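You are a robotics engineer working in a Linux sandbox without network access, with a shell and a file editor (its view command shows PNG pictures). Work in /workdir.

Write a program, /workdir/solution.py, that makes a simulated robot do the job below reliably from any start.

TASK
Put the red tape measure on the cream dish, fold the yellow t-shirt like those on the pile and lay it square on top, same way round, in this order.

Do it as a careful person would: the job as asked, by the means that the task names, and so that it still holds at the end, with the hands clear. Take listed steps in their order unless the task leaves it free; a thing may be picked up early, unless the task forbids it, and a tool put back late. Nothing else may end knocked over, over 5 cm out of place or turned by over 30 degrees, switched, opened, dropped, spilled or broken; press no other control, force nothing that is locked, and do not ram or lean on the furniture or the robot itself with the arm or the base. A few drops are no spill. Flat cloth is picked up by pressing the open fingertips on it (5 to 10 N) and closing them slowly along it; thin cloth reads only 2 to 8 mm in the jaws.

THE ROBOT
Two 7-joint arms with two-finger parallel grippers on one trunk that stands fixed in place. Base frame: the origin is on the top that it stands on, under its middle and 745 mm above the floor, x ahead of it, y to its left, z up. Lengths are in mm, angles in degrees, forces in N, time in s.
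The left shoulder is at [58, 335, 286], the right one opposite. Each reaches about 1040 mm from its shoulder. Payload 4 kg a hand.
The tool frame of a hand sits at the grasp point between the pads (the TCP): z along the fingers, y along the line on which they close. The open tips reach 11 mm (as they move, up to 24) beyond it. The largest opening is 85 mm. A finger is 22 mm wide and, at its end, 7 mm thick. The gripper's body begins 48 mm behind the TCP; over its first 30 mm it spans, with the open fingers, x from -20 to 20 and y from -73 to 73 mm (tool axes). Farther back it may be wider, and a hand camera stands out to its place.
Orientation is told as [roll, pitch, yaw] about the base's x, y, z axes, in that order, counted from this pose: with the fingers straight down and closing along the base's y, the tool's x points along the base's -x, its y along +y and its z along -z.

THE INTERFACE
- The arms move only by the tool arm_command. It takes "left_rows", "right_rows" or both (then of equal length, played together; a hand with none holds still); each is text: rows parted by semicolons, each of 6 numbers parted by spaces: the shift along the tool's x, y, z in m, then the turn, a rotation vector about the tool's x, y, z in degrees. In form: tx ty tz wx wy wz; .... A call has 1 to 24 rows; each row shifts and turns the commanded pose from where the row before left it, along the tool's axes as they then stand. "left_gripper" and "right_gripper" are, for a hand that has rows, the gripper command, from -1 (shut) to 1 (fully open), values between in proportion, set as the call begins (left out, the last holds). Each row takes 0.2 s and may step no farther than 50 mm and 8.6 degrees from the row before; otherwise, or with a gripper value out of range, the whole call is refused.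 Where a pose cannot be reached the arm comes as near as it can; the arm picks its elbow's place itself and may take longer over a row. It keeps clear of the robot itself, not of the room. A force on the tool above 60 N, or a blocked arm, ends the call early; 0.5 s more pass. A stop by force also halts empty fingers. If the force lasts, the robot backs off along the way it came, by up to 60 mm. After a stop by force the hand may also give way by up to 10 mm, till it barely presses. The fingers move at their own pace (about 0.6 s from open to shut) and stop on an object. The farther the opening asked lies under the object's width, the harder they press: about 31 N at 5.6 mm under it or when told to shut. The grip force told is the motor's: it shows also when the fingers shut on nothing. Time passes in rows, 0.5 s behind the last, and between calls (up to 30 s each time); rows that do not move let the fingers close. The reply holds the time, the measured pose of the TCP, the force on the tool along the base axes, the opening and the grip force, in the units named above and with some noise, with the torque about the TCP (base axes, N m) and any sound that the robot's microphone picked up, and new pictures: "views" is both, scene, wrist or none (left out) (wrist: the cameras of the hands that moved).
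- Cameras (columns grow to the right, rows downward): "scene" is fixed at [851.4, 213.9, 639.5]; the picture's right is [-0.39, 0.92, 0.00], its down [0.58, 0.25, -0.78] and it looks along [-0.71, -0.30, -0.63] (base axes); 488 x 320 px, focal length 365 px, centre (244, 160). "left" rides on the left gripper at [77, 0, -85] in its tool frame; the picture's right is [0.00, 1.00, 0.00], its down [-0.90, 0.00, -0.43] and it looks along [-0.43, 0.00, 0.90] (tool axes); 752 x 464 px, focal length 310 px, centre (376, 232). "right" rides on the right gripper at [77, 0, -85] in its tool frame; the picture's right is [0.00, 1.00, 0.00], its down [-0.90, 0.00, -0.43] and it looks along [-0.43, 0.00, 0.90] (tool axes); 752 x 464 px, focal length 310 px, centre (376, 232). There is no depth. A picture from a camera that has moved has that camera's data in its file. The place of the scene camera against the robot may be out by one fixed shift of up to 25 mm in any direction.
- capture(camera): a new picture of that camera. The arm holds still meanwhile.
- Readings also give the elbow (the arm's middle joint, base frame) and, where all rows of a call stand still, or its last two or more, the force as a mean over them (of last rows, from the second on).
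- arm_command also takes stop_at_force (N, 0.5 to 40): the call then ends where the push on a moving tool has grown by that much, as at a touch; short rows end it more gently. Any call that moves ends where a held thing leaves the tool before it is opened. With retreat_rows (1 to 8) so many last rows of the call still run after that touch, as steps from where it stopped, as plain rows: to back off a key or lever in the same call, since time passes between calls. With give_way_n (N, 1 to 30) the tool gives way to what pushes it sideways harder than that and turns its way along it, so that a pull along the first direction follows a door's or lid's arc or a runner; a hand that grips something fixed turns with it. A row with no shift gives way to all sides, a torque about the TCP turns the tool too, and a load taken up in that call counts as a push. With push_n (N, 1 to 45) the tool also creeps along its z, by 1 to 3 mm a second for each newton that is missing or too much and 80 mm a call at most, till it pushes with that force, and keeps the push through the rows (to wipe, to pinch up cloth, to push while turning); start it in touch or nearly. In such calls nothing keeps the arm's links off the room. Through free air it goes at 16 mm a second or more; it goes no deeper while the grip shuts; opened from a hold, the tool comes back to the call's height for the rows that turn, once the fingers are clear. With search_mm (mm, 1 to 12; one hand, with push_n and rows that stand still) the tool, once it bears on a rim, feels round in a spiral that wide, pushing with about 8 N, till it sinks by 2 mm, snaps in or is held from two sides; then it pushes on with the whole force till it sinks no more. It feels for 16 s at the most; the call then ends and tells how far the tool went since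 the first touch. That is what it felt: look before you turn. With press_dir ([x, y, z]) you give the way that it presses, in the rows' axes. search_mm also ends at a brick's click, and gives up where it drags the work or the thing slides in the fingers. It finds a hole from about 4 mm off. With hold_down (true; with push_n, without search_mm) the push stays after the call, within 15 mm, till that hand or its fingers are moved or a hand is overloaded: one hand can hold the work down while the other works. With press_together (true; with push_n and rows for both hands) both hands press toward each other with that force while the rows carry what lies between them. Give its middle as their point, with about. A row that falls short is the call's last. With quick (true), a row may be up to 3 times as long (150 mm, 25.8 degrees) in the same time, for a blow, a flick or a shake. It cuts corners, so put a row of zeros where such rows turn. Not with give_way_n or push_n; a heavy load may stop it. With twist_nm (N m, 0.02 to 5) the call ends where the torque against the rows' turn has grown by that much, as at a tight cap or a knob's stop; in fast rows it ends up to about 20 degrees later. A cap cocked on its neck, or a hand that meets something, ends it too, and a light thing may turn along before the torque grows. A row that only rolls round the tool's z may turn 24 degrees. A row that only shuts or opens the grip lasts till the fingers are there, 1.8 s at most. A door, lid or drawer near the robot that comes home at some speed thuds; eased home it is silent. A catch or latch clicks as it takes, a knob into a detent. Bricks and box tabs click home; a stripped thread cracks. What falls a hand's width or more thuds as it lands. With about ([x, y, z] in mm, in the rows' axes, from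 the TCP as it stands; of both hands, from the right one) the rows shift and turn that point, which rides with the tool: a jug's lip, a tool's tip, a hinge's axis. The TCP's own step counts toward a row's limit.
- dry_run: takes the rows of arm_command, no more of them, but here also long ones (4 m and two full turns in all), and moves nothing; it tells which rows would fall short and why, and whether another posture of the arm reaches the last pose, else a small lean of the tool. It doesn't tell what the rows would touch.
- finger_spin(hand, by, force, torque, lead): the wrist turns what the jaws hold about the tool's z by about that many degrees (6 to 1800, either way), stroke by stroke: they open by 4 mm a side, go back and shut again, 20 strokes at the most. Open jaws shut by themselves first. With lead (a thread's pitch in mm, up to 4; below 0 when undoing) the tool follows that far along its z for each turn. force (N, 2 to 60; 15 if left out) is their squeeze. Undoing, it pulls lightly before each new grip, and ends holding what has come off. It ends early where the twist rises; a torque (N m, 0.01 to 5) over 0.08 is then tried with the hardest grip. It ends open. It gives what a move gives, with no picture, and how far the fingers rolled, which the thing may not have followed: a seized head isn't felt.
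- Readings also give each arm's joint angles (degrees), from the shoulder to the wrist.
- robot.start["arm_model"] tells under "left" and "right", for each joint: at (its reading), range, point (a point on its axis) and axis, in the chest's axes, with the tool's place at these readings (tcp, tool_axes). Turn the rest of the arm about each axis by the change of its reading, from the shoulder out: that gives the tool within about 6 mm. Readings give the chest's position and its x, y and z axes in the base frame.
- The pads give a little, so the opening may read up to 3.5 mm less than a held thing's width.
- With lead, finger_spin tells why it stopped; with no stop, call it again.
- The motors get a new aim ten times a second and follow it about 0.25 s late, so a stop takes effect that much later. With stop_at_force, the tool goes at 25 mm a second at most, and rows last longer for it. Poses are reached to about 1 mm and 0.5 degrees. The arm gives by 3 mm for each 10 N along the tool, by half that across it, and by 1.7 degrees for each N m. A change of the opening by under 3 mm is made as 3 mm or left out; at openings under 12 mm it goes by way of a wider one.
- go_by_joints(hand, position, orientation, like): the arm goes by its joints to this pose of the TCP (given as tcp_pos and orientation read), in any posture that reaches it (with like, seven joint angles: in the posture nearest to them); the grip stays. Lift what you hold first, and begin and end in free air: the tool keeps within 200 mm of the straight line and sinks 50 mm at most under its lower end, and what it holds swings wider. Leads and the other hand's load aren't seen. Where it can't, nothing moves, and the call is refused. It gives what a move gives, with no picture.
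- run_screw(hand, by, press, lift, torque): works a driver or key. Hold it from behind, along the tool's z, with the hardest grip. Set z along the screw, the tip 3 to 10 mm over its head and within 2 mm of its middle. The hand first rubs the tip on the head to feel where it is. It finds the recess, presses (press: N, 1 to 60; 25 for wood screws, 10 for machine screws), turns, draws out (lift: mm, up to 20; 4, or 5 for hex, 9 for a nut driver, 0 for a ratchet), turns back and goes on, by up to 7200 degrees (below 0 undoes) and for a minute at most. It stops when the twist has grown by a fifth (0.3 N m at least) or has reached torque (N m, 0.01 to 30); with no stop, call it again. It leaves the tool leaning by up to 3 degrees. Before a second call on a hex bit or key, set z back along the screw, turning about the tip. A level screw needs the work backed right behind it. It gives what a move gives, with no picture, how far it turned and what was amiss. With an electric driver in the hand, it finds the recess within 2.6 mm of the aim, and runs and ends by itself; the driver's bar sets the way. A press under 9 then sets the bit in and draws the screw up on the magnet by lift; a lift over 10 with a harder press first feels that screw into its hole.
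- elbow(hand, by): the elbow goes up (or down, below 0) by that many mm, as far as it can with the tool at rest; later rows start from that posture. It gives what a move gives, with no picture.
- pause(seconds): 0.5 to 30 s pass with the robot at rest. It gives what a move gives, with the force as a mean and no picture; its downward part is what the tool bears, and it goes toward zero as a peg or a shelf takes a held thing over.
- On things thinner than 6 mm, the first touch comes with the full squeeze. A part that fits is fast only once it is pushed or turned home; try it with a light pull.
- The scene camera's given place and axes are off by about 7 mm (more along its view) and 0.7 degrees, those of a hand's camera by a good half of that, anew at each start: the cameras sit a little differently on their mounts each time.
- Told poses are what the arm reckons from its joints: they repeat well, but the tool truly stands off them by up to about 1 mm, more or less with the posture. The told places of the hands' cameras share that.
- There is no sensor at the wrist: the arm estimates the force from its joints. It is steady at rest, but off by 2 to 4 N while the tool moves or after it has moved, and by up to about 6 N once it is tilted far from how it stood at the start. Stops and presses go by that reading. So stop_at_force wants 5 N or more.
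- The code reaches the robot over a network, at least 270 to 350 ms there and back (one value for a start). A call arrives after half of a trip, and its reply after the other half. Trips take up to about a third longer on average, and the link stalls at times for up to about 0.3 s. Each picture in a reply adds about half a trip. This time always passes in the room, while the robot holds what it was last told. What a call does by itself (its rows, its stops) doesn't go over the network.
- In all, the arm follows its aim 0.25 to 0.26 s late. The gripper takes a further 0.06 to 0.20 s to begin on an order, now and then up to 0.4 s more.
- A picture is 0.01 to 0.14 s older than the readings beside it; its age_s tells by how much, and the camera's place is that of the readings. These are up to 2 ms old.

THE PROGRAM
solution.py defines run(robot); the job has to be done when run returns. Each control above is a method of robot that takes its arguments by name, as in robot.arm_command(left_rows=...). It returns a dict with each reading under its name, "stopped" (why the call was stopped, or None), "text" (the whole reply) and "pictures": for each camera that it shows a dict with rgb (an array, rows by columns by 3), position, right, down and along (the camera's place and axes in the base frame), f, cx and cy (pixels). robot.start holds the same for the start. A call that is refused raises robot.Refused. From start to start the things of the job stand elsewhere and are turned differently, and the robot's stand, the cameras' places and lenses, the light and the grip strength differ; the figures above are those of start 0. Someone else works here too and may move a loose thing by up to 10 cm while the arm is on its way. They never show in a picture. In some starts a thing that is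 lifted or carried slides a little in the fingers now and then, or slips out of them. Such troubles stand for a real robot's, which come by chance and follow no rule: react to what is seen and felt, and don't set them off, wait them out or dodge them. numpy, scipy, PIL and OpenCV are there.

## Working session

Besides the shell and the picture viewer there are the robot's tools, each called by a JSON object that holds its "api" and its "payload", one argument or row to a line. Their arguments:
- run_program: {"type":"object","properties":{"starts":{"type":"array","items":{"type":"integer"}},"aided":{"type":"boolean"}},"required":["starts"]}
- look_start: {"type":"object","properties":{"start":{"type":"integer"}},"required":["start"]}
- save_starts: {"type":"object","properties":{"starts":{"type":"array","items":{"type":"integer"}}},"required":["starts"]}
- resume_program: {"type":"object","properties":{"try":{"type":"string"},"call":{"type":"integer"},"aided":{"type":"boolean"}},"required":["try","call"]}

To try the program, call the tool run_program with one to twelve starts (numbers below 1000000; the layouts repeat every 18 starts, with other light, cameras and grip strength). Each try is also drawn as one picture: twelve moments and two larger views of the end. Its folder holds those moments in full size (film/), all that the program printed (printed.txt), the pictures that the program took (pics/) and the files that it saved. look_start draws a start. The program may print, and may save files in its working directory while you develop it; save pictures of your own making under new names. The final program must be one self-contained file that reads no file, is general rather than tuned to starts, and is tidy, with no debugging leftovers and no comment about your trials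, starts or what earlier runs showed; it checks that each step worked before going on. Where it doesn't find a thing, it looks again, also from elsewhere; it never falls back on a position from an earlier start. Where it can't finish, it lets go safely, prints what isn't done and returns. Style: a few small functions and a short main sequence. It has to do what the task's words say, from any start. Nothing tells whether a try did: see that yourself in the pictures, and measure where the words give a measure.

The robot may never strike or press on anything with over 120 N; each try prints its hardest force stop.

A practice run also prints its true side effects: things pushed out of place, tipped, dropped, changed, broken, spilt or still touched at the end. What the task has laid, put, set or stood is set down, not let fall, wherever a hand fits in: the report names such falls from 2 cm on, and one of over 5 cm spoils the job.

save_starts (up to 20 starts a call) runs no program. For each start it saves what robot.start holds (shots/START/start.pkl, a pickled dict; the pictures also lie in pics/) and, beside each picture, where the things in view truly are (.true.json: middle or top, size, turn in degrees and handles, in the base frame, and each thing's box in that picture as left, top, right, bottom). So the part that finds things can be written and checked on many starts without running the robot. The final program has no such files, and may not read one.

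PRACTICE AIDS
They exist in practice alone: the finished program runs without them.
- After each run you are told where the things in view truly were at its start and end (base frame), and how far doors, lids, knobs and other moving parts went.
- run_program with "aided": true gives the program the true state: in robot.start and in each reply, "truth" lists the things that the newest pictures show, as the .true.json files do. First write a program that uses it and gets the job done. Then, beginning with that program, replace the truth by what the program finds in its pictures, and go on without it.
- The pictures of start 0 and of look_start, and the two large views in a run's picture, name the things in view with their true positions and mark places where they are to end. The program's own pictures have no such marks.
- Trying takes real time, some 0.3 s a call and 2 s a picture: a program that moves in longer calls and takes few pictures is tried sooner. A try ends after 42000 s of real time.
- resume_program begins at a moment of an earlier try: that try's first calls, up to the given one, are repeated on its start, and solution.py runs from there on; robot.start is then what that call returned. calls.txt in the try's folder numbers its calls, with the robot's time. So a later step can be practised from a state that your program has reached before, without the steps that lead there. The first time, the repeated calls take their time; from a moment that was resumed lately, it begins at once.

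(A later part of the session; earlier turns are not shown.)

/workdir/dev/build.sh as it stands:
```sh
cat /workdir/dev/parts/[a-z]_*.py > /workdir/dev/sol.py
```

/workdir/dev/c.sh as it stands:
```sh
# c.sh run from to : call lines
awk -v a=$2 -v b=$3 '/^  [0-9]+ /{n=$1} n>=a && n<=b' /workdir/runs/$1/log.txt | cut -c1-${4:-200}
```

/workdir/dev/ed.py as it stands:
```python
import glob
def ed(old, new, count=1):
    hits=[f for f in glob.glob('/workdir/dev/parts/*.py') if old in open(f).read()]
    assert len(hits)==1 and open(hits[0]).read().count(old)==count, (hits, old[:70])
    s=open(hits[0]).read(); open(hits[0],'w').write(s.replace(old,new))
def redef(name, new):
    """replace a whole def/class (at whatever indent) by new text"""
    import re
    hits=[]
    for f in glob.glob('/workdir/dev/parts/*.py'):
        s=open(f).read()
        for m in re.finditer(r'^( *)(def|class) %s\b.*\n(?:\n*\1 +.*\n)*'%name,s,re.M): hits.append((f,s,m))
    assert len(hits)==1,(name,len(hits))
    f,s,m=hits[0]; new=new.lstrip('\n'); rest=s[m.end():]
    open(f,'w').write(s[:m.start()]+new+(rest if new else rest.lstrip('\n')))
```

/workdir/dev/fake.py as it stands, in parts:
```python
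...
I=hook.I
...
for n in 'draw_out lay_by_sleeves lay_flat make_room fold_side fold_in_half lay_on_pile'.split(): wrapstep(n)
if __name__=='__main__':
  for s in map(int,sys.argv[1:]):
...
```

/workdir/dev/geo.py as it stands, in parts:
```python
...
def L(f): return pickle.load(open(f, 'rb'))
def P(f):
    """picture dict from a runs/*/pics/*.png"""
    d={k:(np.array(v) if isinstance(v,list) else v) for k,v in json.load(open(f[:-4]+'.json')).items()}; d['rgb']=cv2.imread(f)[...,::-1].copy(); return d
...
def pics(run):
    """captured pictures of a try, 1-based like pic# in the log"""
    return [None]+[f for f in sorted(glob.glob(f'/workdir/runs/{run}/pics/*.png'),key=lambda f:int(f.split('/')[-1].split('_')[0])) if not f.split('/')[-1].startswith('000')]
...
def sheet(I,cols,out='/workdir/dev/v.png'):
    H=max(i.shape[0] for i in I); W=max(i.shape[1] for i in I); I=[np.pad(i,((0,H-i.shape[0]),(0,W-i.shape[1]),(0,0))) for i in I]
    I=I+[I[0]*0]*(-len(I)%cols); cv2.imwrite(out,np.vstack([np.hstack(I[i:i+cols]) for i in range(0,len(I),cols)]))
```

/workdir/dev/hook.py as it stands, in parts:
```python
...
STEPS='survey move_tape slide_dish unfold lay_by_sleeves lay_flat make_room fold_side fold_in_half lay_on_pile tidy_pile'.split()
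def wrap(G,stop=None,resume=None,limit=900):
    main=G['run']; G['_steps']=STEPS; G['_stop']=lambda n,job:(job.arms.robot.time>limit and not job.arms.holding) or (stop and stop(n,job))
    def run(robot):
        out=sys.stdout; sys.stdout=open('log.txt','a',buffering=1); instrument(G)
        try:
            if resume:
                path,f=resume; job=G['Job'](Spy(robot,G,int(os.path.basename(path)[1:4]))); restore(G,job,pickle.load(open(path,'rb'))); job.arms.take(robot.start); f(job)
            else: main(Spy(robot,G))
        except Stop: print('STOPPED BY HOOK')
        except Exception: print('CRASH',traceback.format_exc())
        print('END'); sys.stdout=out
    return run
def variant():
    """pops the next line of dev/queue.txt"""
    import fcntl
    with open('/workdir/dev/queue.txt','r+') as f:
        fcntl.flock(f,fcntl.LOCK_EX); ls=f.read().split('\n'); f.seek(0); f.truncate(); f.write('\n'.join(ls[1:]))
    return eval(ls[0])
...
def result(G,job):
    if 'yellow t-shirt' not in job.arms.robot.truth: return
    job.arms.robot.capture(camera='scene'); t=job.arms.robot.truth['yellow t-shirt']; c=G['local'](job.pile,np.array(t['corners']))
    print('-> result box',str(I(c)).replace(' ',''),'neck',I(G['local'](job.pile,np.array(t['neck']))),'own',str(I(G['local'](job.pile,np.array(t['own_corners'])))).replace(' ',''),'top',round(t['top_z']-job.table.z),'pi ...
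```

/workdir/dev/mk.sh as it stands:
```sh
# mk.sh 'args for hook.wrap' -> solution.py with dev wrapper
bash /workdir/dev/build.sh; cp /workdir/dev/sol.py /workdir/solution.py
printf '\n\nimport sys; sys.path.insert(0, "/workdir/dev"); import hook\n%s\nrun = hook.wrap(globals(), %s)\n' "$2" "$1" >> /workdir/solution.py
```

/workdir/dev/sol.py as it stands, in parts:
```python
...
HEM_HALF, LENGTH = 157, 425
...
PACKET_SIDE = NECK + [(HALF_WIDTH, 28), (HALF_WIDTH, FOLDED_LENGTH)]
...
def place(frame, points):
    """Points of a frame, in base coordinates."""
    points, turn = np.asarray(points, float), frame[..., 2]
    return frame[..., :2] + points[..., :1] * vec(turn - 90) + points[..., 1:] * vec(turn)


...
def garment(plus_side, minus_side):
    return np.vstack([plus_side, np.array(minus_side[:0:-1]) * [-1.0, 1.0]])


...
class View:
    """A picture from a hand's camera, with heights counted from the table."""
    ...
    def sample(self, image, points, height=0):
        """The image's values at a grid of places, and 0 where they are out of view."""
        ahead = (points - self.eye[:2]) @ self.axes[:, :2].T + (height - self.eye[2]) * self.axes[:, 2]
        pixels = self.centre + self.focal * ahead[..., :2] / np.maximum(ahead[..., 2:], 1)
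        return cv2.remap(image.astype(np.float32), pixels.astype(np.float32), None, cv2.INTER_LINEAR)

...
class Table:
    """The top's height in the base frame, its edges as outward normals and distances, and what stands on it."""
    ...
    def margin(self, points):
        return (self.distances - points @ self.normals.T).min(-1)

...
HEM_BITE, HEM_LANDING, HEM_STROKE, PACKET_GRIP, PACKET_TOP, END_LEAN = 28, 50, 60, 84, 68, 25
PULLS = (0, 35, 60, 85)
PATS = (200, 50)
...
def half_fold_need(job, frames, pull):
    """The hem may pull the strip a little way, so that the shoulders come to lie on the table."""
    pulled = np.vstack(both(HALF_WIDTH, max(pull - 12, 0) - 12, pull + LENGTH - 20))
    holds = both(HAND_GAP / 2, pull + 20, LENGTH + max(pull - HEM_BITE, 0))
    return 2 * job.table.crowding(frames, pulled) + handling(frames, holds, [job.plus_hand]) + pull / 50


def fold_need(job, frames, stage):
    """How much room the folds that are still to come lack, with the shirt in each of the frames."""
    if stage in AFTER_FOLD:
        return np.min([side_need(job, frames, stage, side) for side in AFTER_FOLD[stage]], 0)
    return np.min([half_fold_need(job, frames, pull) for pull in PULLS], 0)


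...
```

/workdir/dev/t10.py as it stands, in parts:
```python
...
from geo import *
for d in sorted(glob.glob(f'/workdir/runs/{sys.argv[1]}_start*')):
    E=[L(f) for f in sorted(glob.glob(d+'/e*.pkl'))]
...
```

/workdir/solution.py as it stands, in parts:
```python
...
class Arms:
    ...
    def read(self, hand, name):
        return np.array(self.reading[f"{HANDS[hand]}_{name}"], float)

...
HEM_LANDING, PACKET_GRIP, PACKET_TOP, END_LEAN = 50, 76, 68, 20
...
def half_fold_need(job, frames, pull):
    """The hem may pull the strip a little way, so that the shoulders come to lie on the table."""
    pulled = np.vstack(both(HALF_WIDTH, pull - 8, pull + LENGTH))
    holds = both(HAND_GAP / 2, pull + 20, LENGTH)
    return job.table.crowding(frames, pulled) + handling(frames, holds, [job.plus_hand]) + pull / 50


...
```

```bash
cd /workdir/dev && python3 - <<'E'
from ed import *
ed('PULLS = (0, 35, 60, 85)','PULLS = (0, 35, 60, 85, 110)')
E
bash build.sh; (python3 fake.py 9 13 > /tmp/f1.txt 2>&1 &  python3 fake.py 15 > /tmp/f2.txt 2>&1; wait); cat /tmp/f1.txt /tmp/f2.txt | sed -E 's/\([0-9]+s,/(/g; s/clutter[0-9]+ //; s/tail\[[^ ]* //'
python3 - <<'E'
import re
s=open('hook.py').read()
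s=s.replace("def wrap(G,stop=None,resume=None,limit=900):","def wrap(G,stop=None,resume=None,limit=900,real=3300):").replace("(job.arms.robot.time>limit and not job.arms.holding)","((job.arms.robot.time>limit or time.time()-job.arms.robot.t0>real) and not job.arms.holding)")
open('hook.py','w').write(s)
V=[dict(HEM_BITE=28,HEM_LANDING=50,HEM_STROKE=60,PACKET_GRIP=84,END_LEAN=25),dict(HEM_BITE=24,HEM_LANDING=46,HEM_STROKE=40,PACKET_GRIP=78,END_LEAN=35),dict(HEM_BITE=28,HEM_LANDING=48,HEM_STROKE=70,PACKET_GRIP=78,END_LEAN=35)]
open('queue.txt','w').write('\n'.join(repr(v) for v in V*4)+'\n')
E
bash mk.sh 'limit=640, stop=lambda n,job: n=="unfold" and len(job.stages)>2' 'V=hook.variant(); globals().update(V); open("log.txt","a").write("!! %s\n"%list(V.values()))'; tail -4 ../solution.py
```

```text
9 t=300 cpu=16 park[257, 248]>[375, 525] dish draw_out(L21) hem_out[99,267,329]:0 lay_by_sleeves(L21) flat[513,-59,136]:6 lay_flat(L22) fold_side(L17) make_room(L10) fold_side(L7) make_room(L14) make_room(L8) fold_in_half(L11) dish lay_on_pile(L33)
13 t=296 cpu=16 park[347, 125]>[480, 540] dish draw_out(L17) hem_out[135,319,317]:0 lay_by_sleeves(L8) flat[504,-86,135]:6 lay_flat(L23) fold_side(L13) make_room(L9) fold_side(L7) make_room(L9) make_room(L8) fold_in_half(L16) lay_on_pile(L40)
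15 t=298 cpu=16 park[309, 457]>[309, 457] dish draw_out(L14) hem_out[135,339,317]:0 lay_by_sleeves(L14) flat[505,-79,134]:6 lay_flat(L23) fold_side(L17) make_room(L10) fold_side(L6) make_room(L10) make_room(L10) fold_in_half(L12) dish lay_on_pile(L38)

import sys; sys.path.insert(0, "/workdir/dev"); import hook
V=hook.variant(); globals().update(V); open("log.txt","a").write("!! %s\n"%list(V.values()))
run = hook.wrap(globals(), limit=640, stop=lambda n,job: n=="unfold" and len(job.stages)>2)
```

```bash
cd /workdir/dev && cat > /tmp/t.py <<'E'
import sys; sys.path.insert(0,'/workdir/dev')
src=open('/workdir/dev/fake.py').read().replace("if __name__=='__main__':","""mr=sol.make_room
def mr2(job):
    f=job.shirt.frame; print(job.shirt.stage,I(f),'need %.1f'%fold_need(job,f[None],job.shirt.stage)[0],'half',[round(half_fold_need(job,f[None],p)[0],1) for p in PULLS],'margin',I(job.table.margin(place(f,[(90,0),(-90,0)]))),'hem',I(place(f,[(71,425),(-71,425)]))); return mr(job)
sol.make_room=mr2
if 1:""")
exec(src)
E
python3 /tmp/t.py 15 1 | cut -c1-220
```

```text
flat [505, -79, 134] need 5.8 half [np.float64(107.3), np.float64(54.3), np.float64(25.9), np.float64(27.4), np.float64(65.8)] margin [-35, -47] hem [[261, 276], [158, 178]]
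plus open [505, -79, 134] need 22.3 half [np.float64(107.3), np.float64(54.3), np.float64(25.9), np.float64(27.4), np.float64(65.8)] margin [-35, -47] hem [[261, 276], [158, 178]]
plus open [457, -115, 130] need 8.9 half [np.float64(84.9), np.float64(40.3), np.float64(22.9), np.float64(35.8), np.float64(81.5)] margin [-38, -37] hem [[241, 259], [132, 168]]
strip [457, -115, 130] need 22.9 half [np.float64(84.9), np.float64(40.3), np.float64(22.9), np.float64(35.8), np.float64(81.5)] margin [-38, -37] hem [[241, 259], [132, 168]]
strip [601, 57, 150] need 16.2 half [np.float64(61.9), np.float64(27.4), np.float64(16.2), np.float64(24.3), np.float64(51.9)] margin [33, -30] hem [[266, 328], [196, 205]]
strip [546, 170, 204] need 0.2 half [np.float64(0.2), np.float64(0.8), np.float64(1.3), np.float64(22.9), np.float64(84.1)] margin [209, 36] hem [[129, 62], [187, -68]]
15 t=298 cpu=16 clutter35 park[309, 457]>[309, 457] dish tail[456,-134,120]:0 draw_out(36s,L14) hem_out[135,339,317]:0 lay_by_sleeves(17s,L14) flat[505,-79,134]:6 lay_flat(31s,L23) fold_side(31s,L17) make_room(23s,L10) f
flat [488, -166, 130] need 4.8 half [np.float64(13.3), np.float64(2.1), np.float64(4.1), np.float64(8.6), np.float64(16.7)] margin [-1, 0] hem [[266, 203], [158, 111]]
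minus open [488, -166, 130] need 7.2 half [np.float64(13.3), np.float64(2.1), np.float64(4.1), np.float64(8.6), np.float64(16.7)] margin [-1, 0] hem [[266, 203], [158, 111]]
minus open [529, -123, 136] need 2.3 half [np.float64(13.5), np.float64(2.3), np.float64(4.5), np.float64(9.4), np.float64(16.6)] margin [13, -2] hem [[275, 226], [176, 125]]
strip [529, -123, 136] need 2.3 half [np.float64(13.5), np.float64(2.3), np.float64(4.5), np.float64(9.4), np.float64(16.6)] margin [13, -2] hem [[275, 226], [176, 125]]
1 t=238 cpu=13 clutter68 park[330, 226]>[465, 435] dish tail[456,-214,120]:0 draw_out(36s,L11) hem_out[83,183,326]:0 lay_by_sleeves(17s,L17) flat[488,-166,130]:5 lay_flat(31s,L30) fold_side(24s,L5) make_room(23s,L8) fold
```

```bash
cd /workdir/dev && python3 - <<'E'
from ed import *
ed('LENGTH + max(pull - HEM_BITE, 0))','LENGTH)')
ed('pull + LENGTH - 20)','pull + LENGTH)')
ed('PULLS = (0, 35, 60, 85, 110)','PULLS = (0, 35, 55, 75, 95)')
E
bash build.sh; (python3 fake.py 9 13 4 > /tmp/f1.txt 2>&1 &  python3 /tmp/t.py 15 3 > /tmp/f2.txt 2>&1; wait); cat /tmp/f1.txt /tmp/f2.txt | sed -E 's/\([0-9]+s,/(/g; s/clutter[0-9]+ //; s/tail\[[^ ]* //; s/np.float64//g'
```

```text
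9 t=278 cpu=15 park[257, 248]>[375, 525] dish draw_out(L21) hem_out[99,267,329]:0 lay_by_sleeves(L21) flat[513,-59,136]:6 lay_flat(L22) fold_side(L17) make_room(L10) fold_side(L7) make_room(L14) fold_in_half(L24) dish lay_on_pile(L35)
13 t=246 cpu=14 park[347, 125]>[480, 540] dish draw_out(L17) hem_out[135,319,317]:0 lay_by_sleeves(L8) flat[504,-86,135]:6 lay_flat(L23) fold_side(L13) make_room(L9) fold_side(L6) fold_in_half(L29) lay_on_pile(L37)
4 t=245 cpu=14 park[310, 270]>[405, 495] dish draw_out(L11) hem_out[78,207,331]:0 lay_by_sleeves(L20) flat[504,-90,135]:5 lay_flat(L23) fold_side(L17) make_room(L9) fold_side(L8) fold_in_half(L29) dish lay_on_pile(L29)
flat [505, -79, 134] need 5.7 half [(107.3), (52.9), (23.0), (9.4), (8.6)] margin [-35, -47] hem [[261, 276], [158, 178]]
plus open [505, -79, 134] need 20.5 half [(107.3), (52.9), (23.0), (9.4), (8.6)] margin [-35, -47] hem [[261, 276], [158, 178]]
plus open [428, -146, 126] need 7.2 half [(114.4), (57.8), (25.8), (10.2), (8.7)] margin [-50, -37] hem [[236, 240], [121, 156]]
strip [428, -146, 126] need 8.7 half [(114.4), (57.8), (25.8), (10.2), (8.7)] margin [-50, -37] hem [[236, 240], [121, 156]]
15 t=247 cpu=14 park[309, 457]>[309, 457] dish draw_out(L14) hem_out[135,339,317]:0 lay_by_sleeves(L14) flat[505,-79,134]:6 lay_flat(L23) fold_side(L17) make_room(L10) fold_side(L6) fold_in_half(L26) dish lay_on_pile(L38)
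flat [529, -151, 140] need 3.3 half [(77.5), (31.9), (9.2), (2.3), (2.1)] margin [-9, -38] hem [[249, 177], [158, 68]]
minus open [529, -151, 140] need 2.7 half [(77.5), (31.9), (9.2), (2.3), (2.1)] margin [-9, -38] hem [[249, 177], [158, 68]]
strip [529, -151, 140] need 2.1 half [(77.5), (31.9), (9.2), (2.3), (2.1)] margin [-9, -38] hem [[249, 177], [158, 68]]
3 t=223 cpu=12 park[349, 139]>[300, 450] dish draw_out(L9) hem_out[71,183,329]:0 lay_by_sleeves(L16) flat[529,-151,140]:3 lay_flat(L30) fold_side(L5) fold_side(L14) fold_in_half(L33) lay_on_pile(L28)
```

```bash
cd /workdir/dev && bash mk.sh 'limit=660, stop=lambda n,job: n=="unfold" and len(job.stages)>2' 'V=hook.variant(); globals().update(V); open("log.txt","a").write("!! %s\n"%list(V.values()))'; wc -l queue.txt
```

```text
12 queue.txt
```

{"api": "run_program", "payload": {
  "starts": [36,37,38,39,40,41,45,46,47,49,51,53],
  "aided": true
}}

```text
start 36: the program ran to its end; ended at 535 s after 225 calls; force stops 0; side effects: none; picture: runs/037_start36/film.png
truly, at the start (base frame, mm): red tape measure middle [476.0, 21.0, 5.0], turned -172.0 degrees; cream dish middle [348.0, 204.0, 7.0], turned 157.0 degrees; yellow t-shirt middle [255.0, -157.0, 20.0], its own corners (two of the hem, then the upper outer ends) [[254.0, -138.0, -4.0], [213.0, -191.0, -4.0], [188.0, -225.0, 0.0], [299.0, -69.0, -4.0]], the middle of its top edge [148.0, -200.0, -4.0], 24% lying open; folded yellow t-shirt middle [689.0, 294.0, 43.0]; folded yellow t-shirt middle [685.0, 299.0, 24.0]; folded yellow t-shirt middle [685.0, 290.0, 4.0]
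truly, at the end (base frame, mm): red tape measure middle [349.0, 207.0, 10.0], turned 180.0 degrees; cream dish middle [351.0, 208.0, 7.0], turned 149.0 degrees; yellow t-shirt middle [693.0, 289.0, 54.0], its own corners (two of the hem, then the upper outer ends) [[594.0, 332.0, 53.0], [641.0, 361.0, 48.0], [652.0, 280.0, 59.0], [706.0, 329.0, 53.0]], the middle of its top edge [622.0, 365.0, 52.0], 24% lying open; shallow palm tray middle [447.0, 674.0, 17.0], turned 41.0 degrees; folded yellow t-shirt middle [689.0, 295.0, 34.0]

start 37: the program ran to its end; ended at 542 s after 226 calls; force stops 0; side effects: none; picture: runs/037_start37/film.png
truly, at the start (base frame, mm): red tape measure middle [450.0, 95.0, 4.0], turned -93.0 degrees; cream dish middle [339.0, 229.0, 6.0], turned -112.0 degrees; yellow t-shirt middle [207.0, -80.0, 19.0], its own corners (two of the hem, then the upper outer ends) [[205.0, -61.0, -5.0], [171.0, -119.0, -5.0], [150.0, -156.0, -1.0], [239.0, 14.0, -5.0]], the middle of its top edge [107.0, -137.0, -5.0], 23% lying open; folded yellow t-shirt middle [603.0, 283.0, 42.0]; folded yellow t-shirt middle [600.0, 289.0, 23.0]; folded yellow t-shirt middle [599.0, 280.0, 3.0]
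truly, at the end (base frame, mm): red tape measure middle [343.0, 222.0, 9.0], turned -88.0 degrees; cream dish middle [342.0, 229.0, 6.0], turned -111.0 degrees; yellow t-shirt middle [601.0, 275.0, 59.0], its own corners (two of the hem, then the upper outer ends) [[507.0, 315.0, 61.0], [581.0, 361.0, 53.0], [600.0, 239.0, 69.0], [625.0, 335.0, 55.0]], the middle of its top edge [545.0, 362.0, 59.0], 24% lying open; folded yellow t-shirt middle [603.0, 283.0, 36.0]; shallow palm tray middle [459.0, 621.0, 16.0], turned 37.0 degrees; folded yellow t-shirt middle [600.0, 288.0, 19.0]; folded yellow t-shirt middle [599.0, 280.0, 2.0]

start 38: the program ran to its end; ended at 485 s after 221 calls; force stops 0; side effects: none; picture: runs/037_start38/film.png
truly, at the start (base frame, mm): red tape measure middle [329.0, 73.0, 2.0], turned 110.0 degrees; cream dish middle [439.0, 384.0, 4.0], turned 151.0 degrees; yellow t-shirt middle [206.0, -153.0, 17.0], its own corners (two of the hem, then the upper outer ends) [[203.0, -134.0, -7.0], [170.0, -193.0, -7.0], [150.0, -230.0, -3.0], [236.0, -59.0, -7.0]], the middle of its top edge [107.0, -212.0, -7.0], 24% lying open; folded yellow t-shirt middle [628.0, 214.0, 40.0]; folded yellow t-shirt middle [624.0, 219.0, 21.0]; folded yellow t-shirt middle [624.0, 210.0, 1.0]; shallow palm tray middle [455.0, 630.0, 14.0], turned 35.0 degrees
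truly, at the end (base frame, mm): red tape measure middle [439.0, 385.0, 7.0], turned 110.0 degrees; cream dish middle [439.0, 384.0, 4.0], turned 151.0 degrees; yellow t-shirt middle [612.0, 206.0, 52.0], its own corners (two of the hem, then the upper outer ends) [[549.0, 277.0, 52.0], [600.0, 291.0, 47.0], [556.0, 196.0, 49.0], [648.0, 247.0, 52.0]], the middle of its top edge [537.0, 292.0, 50.0], 26% lying open; shallow palm tray middle [455.0, 630.0, 14.0], turned 35.0 degrees; folded yellow t-shirt middle [608.0, 223.0, 32.0]

start 39: the program ran to its end; ended at 510 s after 225 calls; force stops 0; side effects: none; picture: runs/037_start39/film.png
truly, at the start (base frame, mm): red tape measure middle [372.0, -95.0, 8.0], turned 83.0 degrees; cream dish middle [353.0, 138.0, 10.0], turned 109.0 degrees; yellow t-shirt middle [199.0, -105.0, 24.0], its own corners (two of the hem, then the upper outer ends) [[193.0, -88.0, -1.0], [170.0, -150.0, -1.0], [156.0, -190.0, 3.0], [214.0, -8.0, -1.0]], the middle of its top edge [111.0, -179.0, -1.0], 24% lying open; folded yellow t-shirt middle [557.0, 324.0, 46.0]
truly, at the end (base frame, mm): red tape measure middle [356.0, 148.0, 13.0], turned 86.0 degrees; cream dish middle [355.0, 140.0, 10.0], turned 104.0 degrees; yellow t-shirt middle [564.0, 307.0, 60.0], its own corners (two of the hem, then the upper outer ends) [[468.0, 331.0, 58.0], [516.0, 388.0, 53.0], [499.0, 275.0, 75.0], [569.0, 360.0, 56.0]], the middle of its top edge [482.0, 380.0, 63.0], 25% lying open; folded yellow t-shirt middle [558.0, 324.0, 38.0]; folded yellow t-shirt middle [553.0, 329.0, 22.0]; folded yellow t-shirt middle [555.0, 321.0, 6.0]; shallow palm tray middle [453.0, 625.0, 20.0], turned 37.0 degrees

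start 40: the program ran to its end; ended at 569 s after 245 calls; force stops 0; side effects: none; picture: runs/037_start40/film.png
truly, at the start (base frame, mm): red tape measure middle [351.0, 433.0, 7.0], turned -95.0 degrees; cream dish middle [312.0, 270.0, 8.0], turned 74.0 degrees; yellow t-shirt middle [143.0, -129.0, 22.0], its own corners (two of the hem, then the upper outer ends) [[138.0, -111.0, -2.0], [111.0, -172.0, -2.0], [95.0, -211.0, 2.0], [163.0, -32.0, -2.0]], the middle of its top edge [50.0, -197.0, -2.0], 24% lying open; folded yellow t-shirt middle [606.0, 319.0, 45.0]; folded yellow t-shirt middle [600.0, 322.0, 26.0]; folded yellow t-shirt middle [604.0, 314.0, 6.0]; shallow palm tray middle [301.0, 655.0, 19.0], turned 47.0 degrees
truly, at the end (base frame, mm): red tape measure middle [314.0, 275.0, 12.0], turned -99.0 degrees; cream dish middle [314.0, 277.0, 8.0], turned 71.0 degrees; yellow t-shirt middle [625.0, 306.0, 57.0], its own corners (two of the hem, then the upper outer ends) [[540.0, 309.0, 52.0], [582.0, 374.0, 49.0], [558.0, 303.0, 58.0], [639.0, 335.0, 61.0]], the middle of its top edge [520.0, 339.0, 55.0], 25% lying open; folded yellow t-shirt middle [607.0, 318.0, 37.0]; folded yellow t-shirt middle [601.0, 321.0, 21.0]; folded yellow t-shirt middle [604.0, 314.0, 4.0]; shallow palm tray middle [301.0, 655.0, 19.0], turned 47.0 degrees

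start 41: the program ran to its end; ended at 523 s after 228 calls; force stops 0; side effects: none; picture: runs/037_start41/film.png
truly, at the start (base frame, mm): red tape measure middle [218.0, 134.0, 10.0], turned -77.0 degrees; cream dish middle [326.0, 53.0, 12.0], turned 81.0 degrees; yellow t-shirt middle [121.0, -114.0, 25.0], its own corners (two of the hem, then the upper outer ends) [[113.0, -97.0, 1.0], [95.0, -161.0, 1.0], [84.0, -202.0, 5.0], [128.0, -16.0, 1.0]], the middle of its top edge [38.0, -193.0, 1.0], 24% lying open; folded yellow t-shirt middle [446.0, 302.0, 48.0]; folded yellow t-shirt middle [441.0, 306.0, 29.0]; folded yellow t-shirt middle [443.0, 298.0, 9.0]
truly, at the end (base frame, mm): red tape measure middle [230.0, 365.0, 15.0], turned -76.0 degrees; cream dish middle [227.0, 370.0, 12.0], turned 81.0 degrees; yellow t-shirt middle [280.0, 90.0, 16.0], its own corners (two of the hem, then the upper outer ends) [[314.0, 166.0, 25.0], [271.0, 196.0, 35.0], [256.0, 96.0, 14.0], [238.0, 113.0, 11.0]], the middle of its top edge [309.0, 182.0, 2.0], 23% lying open; folded yellow t-shirt middle [446.0, 302.0, 48.0]; folded yellow t-shirt middle [441.0, 306.0, 29.0]; folded yellow t-shirt middle [443.0, 298.0, 9.0]

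start 45: the program ran to its end; ended at 580 s after 248 calls; force stops 0; side effects: none; picture: runs/037_start45/film.png
truly, at the start (base frame, mm): red tape measure middle [401.0, 179.0, 10.0], turned 53.0 degrees; cream dish middle [253.0, 258.0, 11.0], turned -130.0 degrees; yellow t-shirt middle [257.0, -137.0, 25.0], its own corners (two of the hem, then the upper outer ends) [[247.0, -121.0, 1.0], [239.0, -187.0, 1.0], [235.0, -229.0, 5.0], [248.0, -39.0, 1.0]], the middle of its top edge [188.0, -229.0, 1.0], 24% lying open; folded yellow t-shirt middle [530.0, 435.0, 48.0]; folded yellow t-shirt middle [525.0, 439.0, 29.0]; folded yellow t-shirt middle [528.0, 431.0, 9.0]
truly, at the end (base frame, mm): red tape measure middle [259.0, 259.0, 15.0], turned 53.0 degrees; cream dish middle [254.0, 258.0, 11.0], turned -130.0 degrees; yellow t-shirt middle [531.0, 426.0, 60.0], its own corners (two of the hem, then the upper outer ends) [[435.0, 452.0, 57.0], [495.0, 516.0, 56.0], [499.0, 405.0, 65.0], [529.0, 479.0, 52.0]], the middle of its top edge [444.0, 497.0, 58.0], 27% lying open; folded yellow t-shirt middle [531.0, 435.0, 40.0]

start 46: the program ran to its end; ended at 1486 s after 785 calls; force stops 0; side effects: none; picture: runs/037_start46/film.png
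truly, at the start (base frame, mm): red tape measure middle [226.0, 211.0, 9.0], turned 126.0 degrees; cream dish middle [38.0, 201.0, 11.0], turned -81.0 degrees; yellow t-shirt middle [223.0, -185.0, 25.0], its own corners (two of the hem, then the upper outer ends) [[204.0, -182.0, 0.0], [249.0, -231.0, 1.0], [279.0, -262.0, 5.0], [142.0, -127.0, 0.0]], the middle of its top edge [248.0, -297.0, 1.0], 24% lying open; folded yellow t-shirt middle [283.0, 410.0, 48.0]; folded yellow t-shirt middle [277.0, 411.0, 28.0]; folded yellow t-shirt middle [283.0, 405.0, 9.0]
truly, at the end (base frame, mm): red tape measure middle [39.0, 203.0, 14.0], turned 123.0 degrees; cream dish middle [38.0, 202.0, 11.0], turned -81.0 degrees; yellow t-shirt middle [288.0, 409.0, 68.0], its own corners (two of the hem, then the upper outer ends) [[218.0, 388.0, 64.0], [223.0, 436.0, 63.0], [271.0, 371.0, 63.0], [260.0, 465.0, 56.0]], the middle of its top edge [175.0, 425.0, 63.0], 25% lying open; folded yellow t-shirt middle [281.0, 410.0, 45.0]; folded yellow t-shirt middle [276.0, 411.0, 27.0]; folded yellow t-shirt middle [283.0, 405.0, 8.0]

start 47: the program ran to its end; ended at 550 s after 240 calls; force stops 0; side effects: none; picture: runs/037_start47/film.png
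truly, at the start (base frame, mm): red tape measure middle [388.0, -2.0, 3.0], turned -95.0 degrees; cream dish middle [330.0, 186.0, 4.0], turned 43.0 degrees; yellow t-shirt middle [182.0, -80.0, 18.0], its own corners (two of the hem, then the upper outer ends) [[169.0, -65.0, -6.0], [170.0, -132.0, -6.0], [171.0, -174.0, -2.0], [161.0, 17.0, -7.0]], the middle of its top edge [125.0, -180.0, -6.0], 24% lying open; folded yellow t-shirt middle [587.0, 361.0, 41.0]; folded yellow t-shirt middle [583.0, 365.0, 21.0]; folded yellow t-shirt middle [585.0, 357.0, 2.0]
truly, at the end (base frame, mm): red tape measure middle [333.0, 183.0, 8.0], turned -92.0 degrees; cream dish middle [332.0, 187.0, 4.0], turned 45.0 degrees; yellow t-shirt middle [594.0, 344.0, 58.0], its own corners (two of the hem, then the upper outer ends) [[511.0, 364.0, 44.0], [562.0, 284.0, 42.0], [534.0, 320.0, 58.0], [602.0, 410.0, 52.0]], the middle of its top edge [493.0, 410.0, 52.0], 25% lying open; folded yellow t-shirt middle [574.0, 372.0, 34.0]; folded yellow t-shirt middle [583.0, 365.0, 17.0]; folded yellow t-shirt middle [585.0, 357.0, 1.0]; shallow palm tray middle [347.0, 658.0, 15.0], turned 47.0 degrees

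start 49: the program ran to its end; ended at 587 s after 254 calls; force stops 0; side effects: none; picture: runs/037_start49/film.png
truly, at the start (base frame, mm): red tape measure middle [363.0, 380.0, 3.0], turned -46.0 degrees; cream dish middle [345.0, 124.0, 5.0], turned -52.0 degrees; yellow t-shirt middle [159.0, -57.0, 18.0], its own corners (two of the hem, then the upper outer ends) [[155.0, -38.0, -6.0], [128.0, -99.0, -6.0], [111.0, -138.0, -2.0], [180.0, 40.0, -6.0]], the middle of its top edge [67.0, -124.0, -6.0], 24% lying open; folded yellow t-shirt middle [623.0, 371.0, 41.0]; folded yellow t-shirt middle [618.0, 375.0, 22.0]; folded yellow t-shirt middle [620.0, 367.0, 2.0]
truly, at the end (base frame, mm): red tape measure middle [353.0, 124.0, 8.0], turned -45.0 degrees; cream dish middle [347.0, 126.0, 5.0], turned -51.0 degrees; yellow t-shirt middle [634.0, 359.0, 53.0], its own corners (two of the hem, then the upper outer ends) [[544.0, 371.0, 54.0], [600.0, 426.0, 43.0], [569.0, 361.0, 60.0], [633.0, 422.0, 59.0]], the middle of its top edge [537.0, 414.0, 51.0], 27% lying open; folded yellow t-shirt middle [623.0, 371.0, 33.0]; folded yellow t-shirt middle [619.0, 375.0, 17.0]; folded yellow t-shirt middle [621.0, 367.0, 1.0]

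start 51: the program ran to its end; ended at 569 s after 244 calls; force stops 0; side effects: none; picture: runs/037_start51/film.png
truly, at the start (base frame, mm): red tape measure middle [295.0, 275.0, 1.0], turned -143.0 degrees; cream dish middle [311.0, 460.0, 2.0], turned 123.0 degrees; yellow t-shirt middle [130.0, -78.0, 16.0], its own corners (two of the hem, then the upper outer ends) [[123.0, -60.0, -8.0], [103.0, -124.0, -8.0], [91.0, -164.0, -4.0], [140.0, 21.0, -8.0]], the middle of its top edge [45.0, -155.0, -8.0], 24% lying open; folded yellow t-shirt middle [668.0, 324.0, 39.0]; folded yellow t-shirt middle [665.0, 329.0, 20.0]; shallow palm tray middle [425.0, 704.0, 13.0], turned 36.0 degrees; folded yellow t-shirt middle [665.0, 320.0, 0.0]
truly, at the end (base frame, mm): red tape measure middle [308.0, 453.0, 6.0], turned -144.0 degrees; cream dish middle [311.0, 460.0, 2.0], turned 123.0 degrees; yellow t-shirt middle [650.0, 322.0, 60.0], its own corners (two of the hem, then the upper outer ends) [[576.0, 370.0, 46.0], [670.0, 306.0, 44.0], [584.0, 325.0, 46.0], [678.0, 386.0, 46.0]], the middle of its top edge [599.0, 423.0, 45.0], 23% lying open; folded yellow t-shirt middle [642.0, 352.0, 32.0]; folded yellow t-shirt middle [664.0, 330.0, 16.0]; shallow palm tray middle [425.0, 704.0, 13.0], turned 36.0 degrees; folded yellow t-shirt middle [664.0, 321.0, -1.0]

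start 53: the program ran to its end; ended at 658 s after 297 calls; force stops 1, the hardest at 72 N; side effects: none; picture: runs/037_start53/film.png
truly, at the start (base frame, mm): red tape measure middle [94.0, -175.0, 8.0], turned 144.0 degrees; cream dish middle [504.0, -161.0, 10.0], turned 139.0 degrees; yellow t-shirt middle [200.0, 107.0, 24.0], its own corners (two of the hem, then the upper outer ends) [[215.0, 95.0, 0.0], [200.0, 160.0, 0.0], [190.0, 201.0, 4.0], [241.0, 17.0, -1.0]], the middle of its top edge [234.0, 217.0, 0.0], 24% lying open; shallow palm tray middle [615.0, -548.0, 21.0], turned -88.0 degrees
truly, at the end (base frame, mm): red tape measure middle [500.0, -161.0, 13.0], turned 143.0 degrees; cream dish middle [504.0, -161.0, 10.0], turned 139.0 degrees; yellow t-shirt middle [331.0, 117.0, 11.0], its own corners (two of the hem, then the upper outer ends) [[267.0, 145.0, 19.0], [254.0, 117.0, 10.0], [305.0, 100.0, 9.0], [325.0, 92.0, 17.0]], the middle of its top edge [225.0, 133.0, 0.0], 25% lying open; folded yellow t-shirt middle [190.0, -509.0, 47.0]; folded yellow t-shirt middle [196.0, -510.0, 27.0]; folded yellow t-shirt middle [190.0, -505.0, 8.0]; shallow palm tray middle [615.0, -548.0, 21.0], turned -88.0 degrees
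```

```bash
cd /workdir; for d in runs/037*; do echo "== ${d:14} $(grep '!!' $d/log.txt)"; awk '/^  [0-9]+ /{n=$1} /^== /{s=$2} /Setback|HANG|result|CRASH|Not done|HOOK/{print n, (/Setback/?s:""), $0}' $d/log.txt | cut -c1-170 | awk '{k=$2 $3 $4 $5 $6; if(k!=p)print; p=k}' | head -12; done
cat > dev/fin.py <<'E'
# fin.py run which(0 before pat,1 after) cols res [starts]: the piles in their own frame
import sys; sys.path.insert(0,'/workdir/dev')
from sol import *
from geo import *
I=[]; res=float(sys.argv[4])
for d in sorted(glob.glob(f'/workdir/runs/{sys.argv[1]}_start*')):
    run=d.split('/')[-1]
    if sys.argv[5:] and run[9:] not in sys.argv[5:]: continue
    ns=[int(n) for n in re.findall(r'-> result.*pic#(\d+)',open(d+'/log.txt').read())]
    if not ns: continue
    st=L(sorted(glob.glob(d+'/r*.pkl') or glob.glob(d+'/s*.pkl'))[-1]); t=Table(); vars(t).update(st['table']); f=st['job']['pile']
    for w in sys.argv[2]:
        fn=pics(run)[ns[min(int(w),len(ns)-1)]-1]; v=View(P(fn),int('right' in fn),t)
        Y,X=np.mgrid[-35:260:res,140:-140:-res]; g=place(f,np.dstack([X,Y]))
        im=np.dstack([v.sample(v.rgb[...,c],g,68) for c in (2,1,0)]); im=(255*(im/255)**.85).astype(np.uint8).copy()
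        px=lambda q:np.stack([(140-np.array(q)[...,0])/res,(np.array(q)[...,1]+35)/res],-1).astype(np.int32)
        cv2.polylines(im,[px(garment(PACKET_SIDE,PACKET_SIDE))],True,(255,0,255),1); cv2.putText(im,run[9:]+' '+w,(3,14),0,0.5,(0,255,0),1); I.append(im)
sheet(I,int(sys.argv[3]))
E
python3 dev/fin.py 037 01 6 1.1
```

```text
== 36 !! [28, 50, 60, 84, 25]
204  HANG [-59. -57.  57.  59.]
212  -> result box [[-90,20],[81,11],[81,185],[-78,216]] neck [-9, 9] own [[35,13],[-20,27],[33,89],[-40,95]] top 97 pic#58
224  -> result box [[-94,25],[81,12],[82,190],[-78,218]] neck [-9, 11] own [[35,13],[-19,27],[32,91],[-40,97]] top 88 pic#60
== 37 !! [28, 48, 70, 78, 35]
205  HANG [-89. -89.  -2.  -1.]
213  -> result box [[-68,8],[79,12],[91,185],[-77,205]] neck [-5, 8] own [[52,25],[-33,34],[26,137],[-52,79]] top 100 pic#59
225  -> result box [[-84,20],[87,20],[92,189],[-77,209]] neck [-4, 10] own [[55,25],[-32,32],[26,141],[-52,79]] top 94 pic#61
== 38 !! [24, 46, 40, 78, 35]
200  HANG [-55. -52.  38.  44.]
208  -> result box [[-96,38],[78,-13],[105,188],[-60,206]] neck [8, -13] own [[11,6],[-37,34],[60,68],[-43,98]] top 92 pic#56
220  -> result box [[-90,28],[80,-8],[105,188],[-57,208]] neck [8, -12] own [[10,7],[-37,32],[60,70],[-41,97]] top 86 pic#58
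== 39 !! [24, 46, 40, 78, 35]
191  HANG [-76. -68.  92. 104.]
199  -> result box [[-88,212],[-66,12],[86,29],[85,222]] neck [-2, 13] own [[45,36],[-30,38],[69,93],[-39,96]] top 94 pic#55
212  -> result box [[-86,215],[-64,13],[92,33],[86,224]] neck [0, 17] own [[47,36],[-27,39],[73,95],[-38,98]] top 88 pic#57
== 40 !! [28, 48, 70, 78, 35]
224  HANG [-51. -45. 119. 132.]
232  -> result box [[-78,203],[-88,34],[56,10],[100,212]] neck [12, 20] own [[31,51],[-43,64],[30,70],[-29,132]] top 107 pic#62
244  -> result box [[-70,215],[-93,36],[59,8],[99,217]] neck [10, 22] own [[31,51],[-44,67],[30,70],[-28,134]] top 90 pic#64
== 41 !! [28, 50, 60, 84, 25]
228  STOPPED BY HOOK
== 45 !! [28, 50, 60, 84, 25]
225  HANG [-71. -66.  86.  91.]
235  -> result box [[-97,31],[84,2],[109,186],[-70,220]] neck [-9, 3] own [[31,18],[-49,35],[41,95],[-37,83]] top 101 pic#59
247  -> result box [[-71,222],[-99,32],[88,3],[106,190]] neck [-9, 2] own [[34,17],[-52,36],[41,97],[-38,84]] top 90 pic#61
== 46 !! [28, 48, 70, 78, 35]
236  HANG [-79. -77. 112. 117.]
240 lay_on_pile Setback: an arm fell short
265 lay_on_pile Setback: the t-shirt was not found
783  Not done: the t-shirt does not lie folded on the pile.
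== 47 !! [24, 46, 40, 78, 35]
219  HANG [-185. -146.   98.  101.]
227  -> result box [[-87,177],[-85,6],[75,15],[70,209]] neck [-1, -2] own [[30,35],[76,122],[56,76],[-54,92]] top 108 pic#61
239  -> result box [[-86,181],[-84,10],[77,22],[72,213]] neck [-1, 3] own [[31,40],[77,123],[58,82],[-53,99]] top 97 pic#63
== 49 !! [24, 46, 40, 78, 35]
222  HANG [-62. -60.  73.  76.]
230  -> result box [[-83,219],[-78,23],[85,22],[84,222]] neck [9, 12] own [[42,41],[-35,58],[35,67],[-51,91]] top 92 pic#60
242  -> result box [[-82,222],[-83,25],[90,22],[83,223]] neck [9, 14] own [[41,43],[-35,60],[36,69],[-50,90]] top 82 pic#62
== 51 !! [28, 48, 70, 78, 35]
223  HANG [-66. -64.  16.  20.]
231  -> result box [[-98,5],[71,-10],[94,170],[-73,171]] neck [-16, -10] own [[34,12],[7,124],[56,53],[-51,69]] top 112 pic#60
243  -> result box [[-99,5],[67,-18],[96,164],[-73,168]] neck [-20, -12] own [[33,11],[8,122],[58,49],[-53,68]] top 105 pic#62
== 53 !! [28, 50, 60, 84, 25]
234 lay_on_pile Setback: stopped in row 2 (left hand): the force on the tool passed its limit at 72 N (the readings are from after the stop); the commanded pose is now th
262 lay_on_pile Setback: an arm fell short
297  STOPPED BY HOOK
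```

View /workdir/dev/v.png

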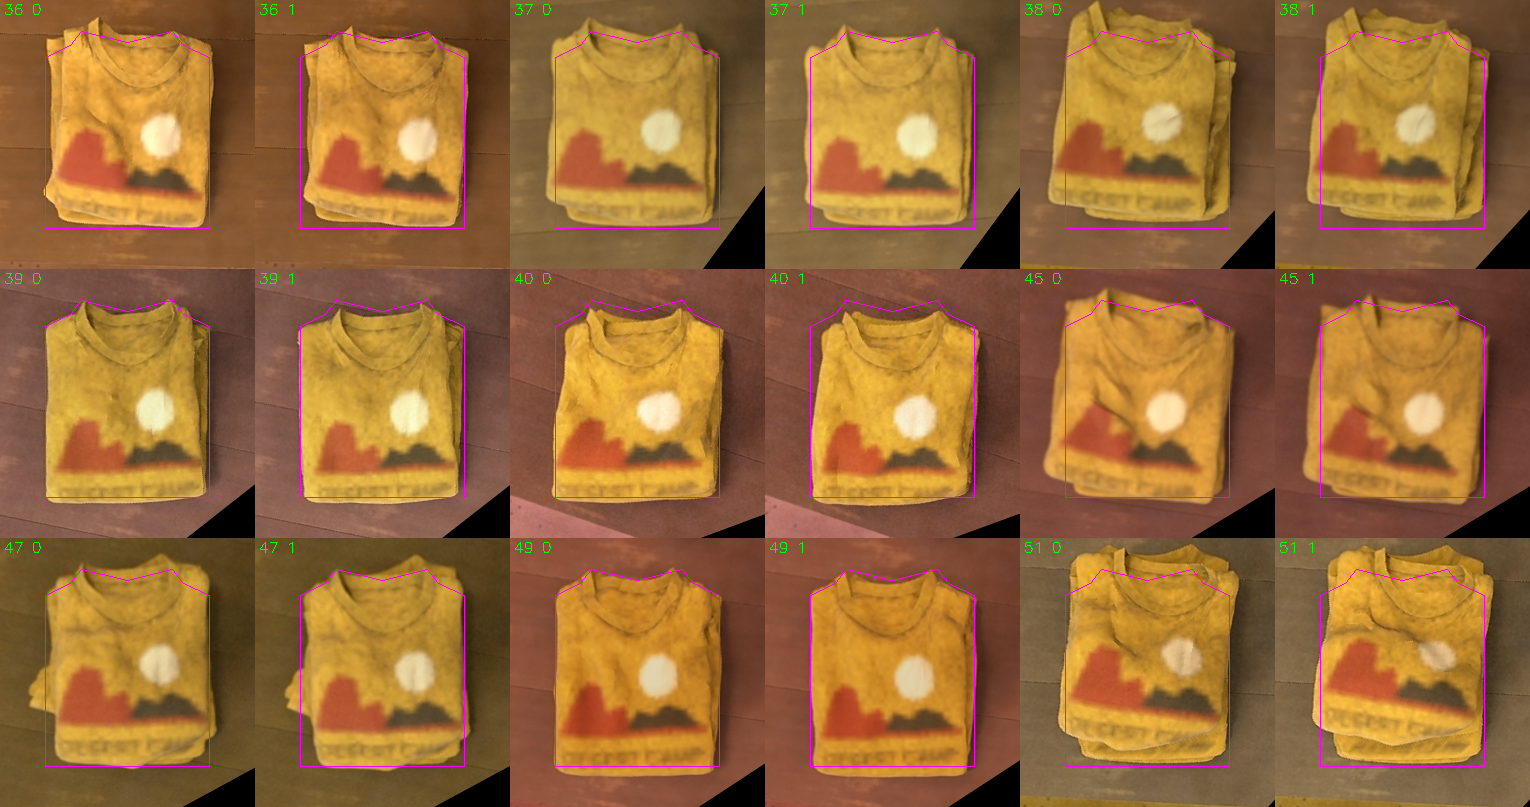

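```bash
cd /workdir; cat > dev/tr.sh <<'E'
# tr.sh run starts... : the transfer's calls, short
r=$1; shift; for s in "$@"; do echo "== $s"; awk '/== lay_on_pile/{f=1} f&&/push_n/{g=1} /result|Setback/&&g{print; exit} g' /workdir/runs/${r}_start$s/log.txt | grep -E "^  [0-9]+ t=" | sed -E 's/ q\[[^]]*\]//g; s/ t=[0-9]+ //; s/ z[0-9.]+//g; s/:\[[-0-9]+,[-0-9]+,([-0-9]+)\]\[([-0-9]+,[-0-9]+),[-0-9]+\]/ z\1 [\2]/g; s/push_n//; s/out of reach, approached as far as the arm can//' | head -${N:-9} | cut -c1-250; done
E
bash dev/tr.sh 037 38 47 51 49 46 53; a=""; for s in 36 37 38 39 40 41 45 46 47 49 51 53; do n=$(awk '/^  [0-9]+ /{n=$1} /shirt packet/{print n; exit}' runs/037_start$s/log.txt); a="$a 037_$s:e${n:-228}"; done; R=150 python3 dev/ex.py 4 0.8 $a; grep -E "^==|shirt" runs/037_start41/log.txt | cut -c1-100
```

```text
== 38
  194 l z9 [-5,-2] F[-1,2,4] w78.4 r z14 [-5,2] F[0,0,3] w78.0  
  195 l z16 [-6,-2] F[0,2,12] w50.4 r z16 [-7,2] F[1,-1,8] w51.9  
  196 l z18 [-11,-2] F[-1,-1,14] w24.8 r z19 [-12,2] F[2,-2,14] w23.2  
  197 l z19 [-16,-2] F[2,0,12] w4.8 r z21 [-17,2] F[0,0,12] w7.6  
  198 l z244 [0,-3] F[1,4,-2] w3.6 r z244 [0,0] F[1,-1,0] w7.1 
  201 l z251 [8,6] F[1,0,-2] w3.6 r z249 [0,12] F[1,0,-1] w7.1 
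  202 l z78 [36,0] F[-1,2,2] w3.6 r z78 [35,7] F[1,1,2] w7.1 
  203 l z79 [36,0] F[-2,2,1] w28.4 r z78 [35,7] F[1,1,2] w28.0 
  204 l z179 [35,0] F[-1,0,0] w28.4 r z177 [34,15] F[2,1,0] w28.0 
== 47
  213 l z10 [-4,-2] F[1,-1,1] w78.3 r z13 [-4,2] F[0,0,3] w78.1  
  214 l z16 [-6,-2] F[2,1,9] w49.9 r z16 [-6,2] F[0,-1,11] w52.4  
  215 l z20 [-10,-2] F[6,-5,13] w22.9 r z20 [-11,2] F[0,-1,12] w22.9  
  216 l z19 [-16,-3] F[-1,2,8] w4.4 r z21 [-16,2] F[3,0,10] w5.5  
  217 l z245 [-1,-2] F[2,-1,0] w4.0 r z247 [0,2] F[-1,-2,-1] w5.5 
  220 l z252 [2,1] F[-1,0,0] w4.0 r z241 [10,25] F[0,-1,0] w5.3 
  221 l z78 [35,-1] F[0,-2,1] w4.0 r z80 [32,14] F[-1,-2,3] w5.3 
  222 l z78 [35,0] F[1,-2,1] w27.9 r z80 [33,14] F[-1,-2,3] w28.4 
  223 l z178 [35,0] F[1,-1,0] w27.9 r z178 [35,19] F[-1,-2,2] w28.4 
== 51
  217 l z10 [-5,-1] F[0,4,7] w70.3 r z11 [-5,2] F[-4,-3,8] w70.8  
  218 l z15 [-6,-1] F[2,2,14] w48.7 r z16 [-6,2] F[0,-5,14] w48.3  
  219 l z17 [-10,-1] F[5,2,9] w26.0 r z18 [-11,2] F[1,-2,11] w27.3  
  220 l z18 [-16,-1] F[2,3,12] w7.1 r z19 [-16,2] F[0,-3,9] w6.3  
  221 l z241 [0,-3] F[5,4,-1] w6.1 r z242 [0,1] F[-6,-4,-4] w6.1 
  224 l z253 [11,12] F[-2,0,0] w6.1 r z242 [9,25] F[-1,-1,-2] w6.1 
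  225 l z77 [35,0] F[-1,0,0] w6.1 r z75 [30,28] F[0,0,0] w6.1 
  226 l z77 [35,0] F[0,1,0] w27.9 r z75 [30,28] F[-2,0,0] w27.9 
  227 l z176 [35,0] F[1,0,-2] w27.9 r z174 [31,36] F[-1,0,0] w27.9 
== 49
  216 l z10 [-4,-2] F[0,0,4] w78.0 r z15 [-5,2] F[0,0,0] w78.0  
  217 l z17 [-5,-2] F[2,0,15] w50.4 r z17 [-6,2] F[1,-2,7] w52.4  
  218 l z20 [-10,-2] F[-1,0,16] w24.0 r z20 [-11,2] F[1,-3,11] w23.2  
  219 l z21 [-16,-2] F[-2,3,12] w5.6 r z20 [-17,2] F[-1,-1,8] w7.2  
  220 l z246 [-1,-2] F[0,1,-1] w5.2 r z249 [0,2] F[-1,-2,2] w6.4 
  223 l z250 [7,4] F[-1,-2,2] w5.2 r z244 [7,30] F[0,2,0] w6.4 
  224 l z81 [34,0] F[-1,0,0] w5.2 r z78 [33,22] F[0,3,1] w6.4 
  225 l z81 [34,0] F[-1,1,0] w28.0 r z77 [33,22] F[0,2,0] w28.4 
  226 l z181 [34,0] F[0,1,0] w28.0 r z176 [32,27] F[0,3,1] w28.4 
== 46
  230 l z18 [5,-8] F[0,0,5] w78.8 r z18 [-4,31] F[2,0,6] w79.2  
  231 l z24 [7,-8] F[0,5,18] w54.4 r z24 [-4,32] F[6,7,11] w53.5  
  232 l z28 [12,-8] F[0,1,15] w27.1 r z27 [-10,32] F[5,7,15] w26.8  
  233 l z28 [17,-8] F[-1,1,11] w6.8 r z27 [-17,31] F[3,5,9] w7.6  
  234 l z253 [8,11] F[0,0,1] w5.5 r z252 [8,12] F[1,0,1] w7.2 
  237 l z259 [4,11] F[-2,0,-1] w5.5 r z257 [6,14] F[1,2,0] w6.8 
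  238 l z89 [-2,2] F[-1,1,2] w5.5 r z85 [23,25] F[0,0,1] w6.5 
  239 l z89 [-2,2] F[0,2,0] w27.6 r z84 [23,25] F[1,0,0] w27.6 
  240 l z92 [4,5] F[0,1,-1] w27.6 r z88 [10,27] F[0,-1,0] w27.6  NOTE right hand : row 2 (row 2: the arm would meet the robot's body; short by 7.0 mm and 2.0 degrees)
== 53
  231 l z22 [6,14] F[2,0,5] w80.8 r z18 [9,10] F[-3,-1,8] w81.3  
  232 l z24 [4,14] F[2,-1,11] w54.1 r z25 [10,11] F[-11,2,15] w54.7  
  233 l z25 [-1,14] F[0,1,15] w28.5 r z28 [16,11] F[-5,2,11] w25.9  
  234 l z25 [-1,14] F[1,0,13] w14.1 r z28 [17,11] F[0,1,2] w6.1  STOP stopped in row 2 (left hand): the force on the tool passed its limit at 72 N (the readings are from after the stop); the commanded pose is now the measured one NOTE left hand : row
== survey call 0 t=0 real=0
-> shirt crumpled [-229, -101, -2] agree 0.00 hem 28.3 area 36 open 0.24 pic#12 
== move_tape call 46 t=112 real=126
== slide_dish call 60 t=141 real=170
== slide_dish call 67 t=164 real=203
== unfold call 72 t=177 real=221
== lay_by_sleeves call 94 t=222 real=670
-> shirt face up [128, 128, -40] agree 0.00 hem 3.6 area 117 open 0.83 pic#32 [[158,375],[-148,390],
== unfold call 107 t=255 real=1036
== lay_by_sleeves call 128 t=304 real=1455
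-> shirt hem out [67, 173, -37] agree 0.00 hem 2.6 area 100 open 0.68 pic#37 [[159,424],[-149,429],[
== lay_flat call 139 t=331 real=1709
-> shirt flat [492, 72, 228] agree 0.82 hem 19.7 area 94 open 0.69 pic#41 [[-118,367],[130,396],[170
== make_room call 161 t=386 real=2054
== fold_side call 161 t=386 real=2055
-> shirt minus open [512, 58, 225] agree 0.85 hem 12.9 area 58 open 0.45 pic#45 [[-109,365],[47,419]
== make_room call 178 t=423 real=2226
-> shirt minus open [354, 252, 246] agree 0.79 hem 15.5 area 97 open 0.66 pic#50 [[-161,374],[52,417
== make_room call 197 t=462 real=2407
== fold_side call 197 t=462 real=2407
-> shirt strip [358, 252, 244] agree 0.82 hem 14.1 area 64 open 0.44 pic#54 [[-6,381],[43,420],[32,1
== make_room call 213 t=493 real=2587
== fold_in_half call 213 t=493 real=2587
-> shirt crumpled [385, 412, 252] agree 0.00 hem 39.5 area 32 open 0.23 pic#57 
== unfold call 228 t=523 real=2850
```

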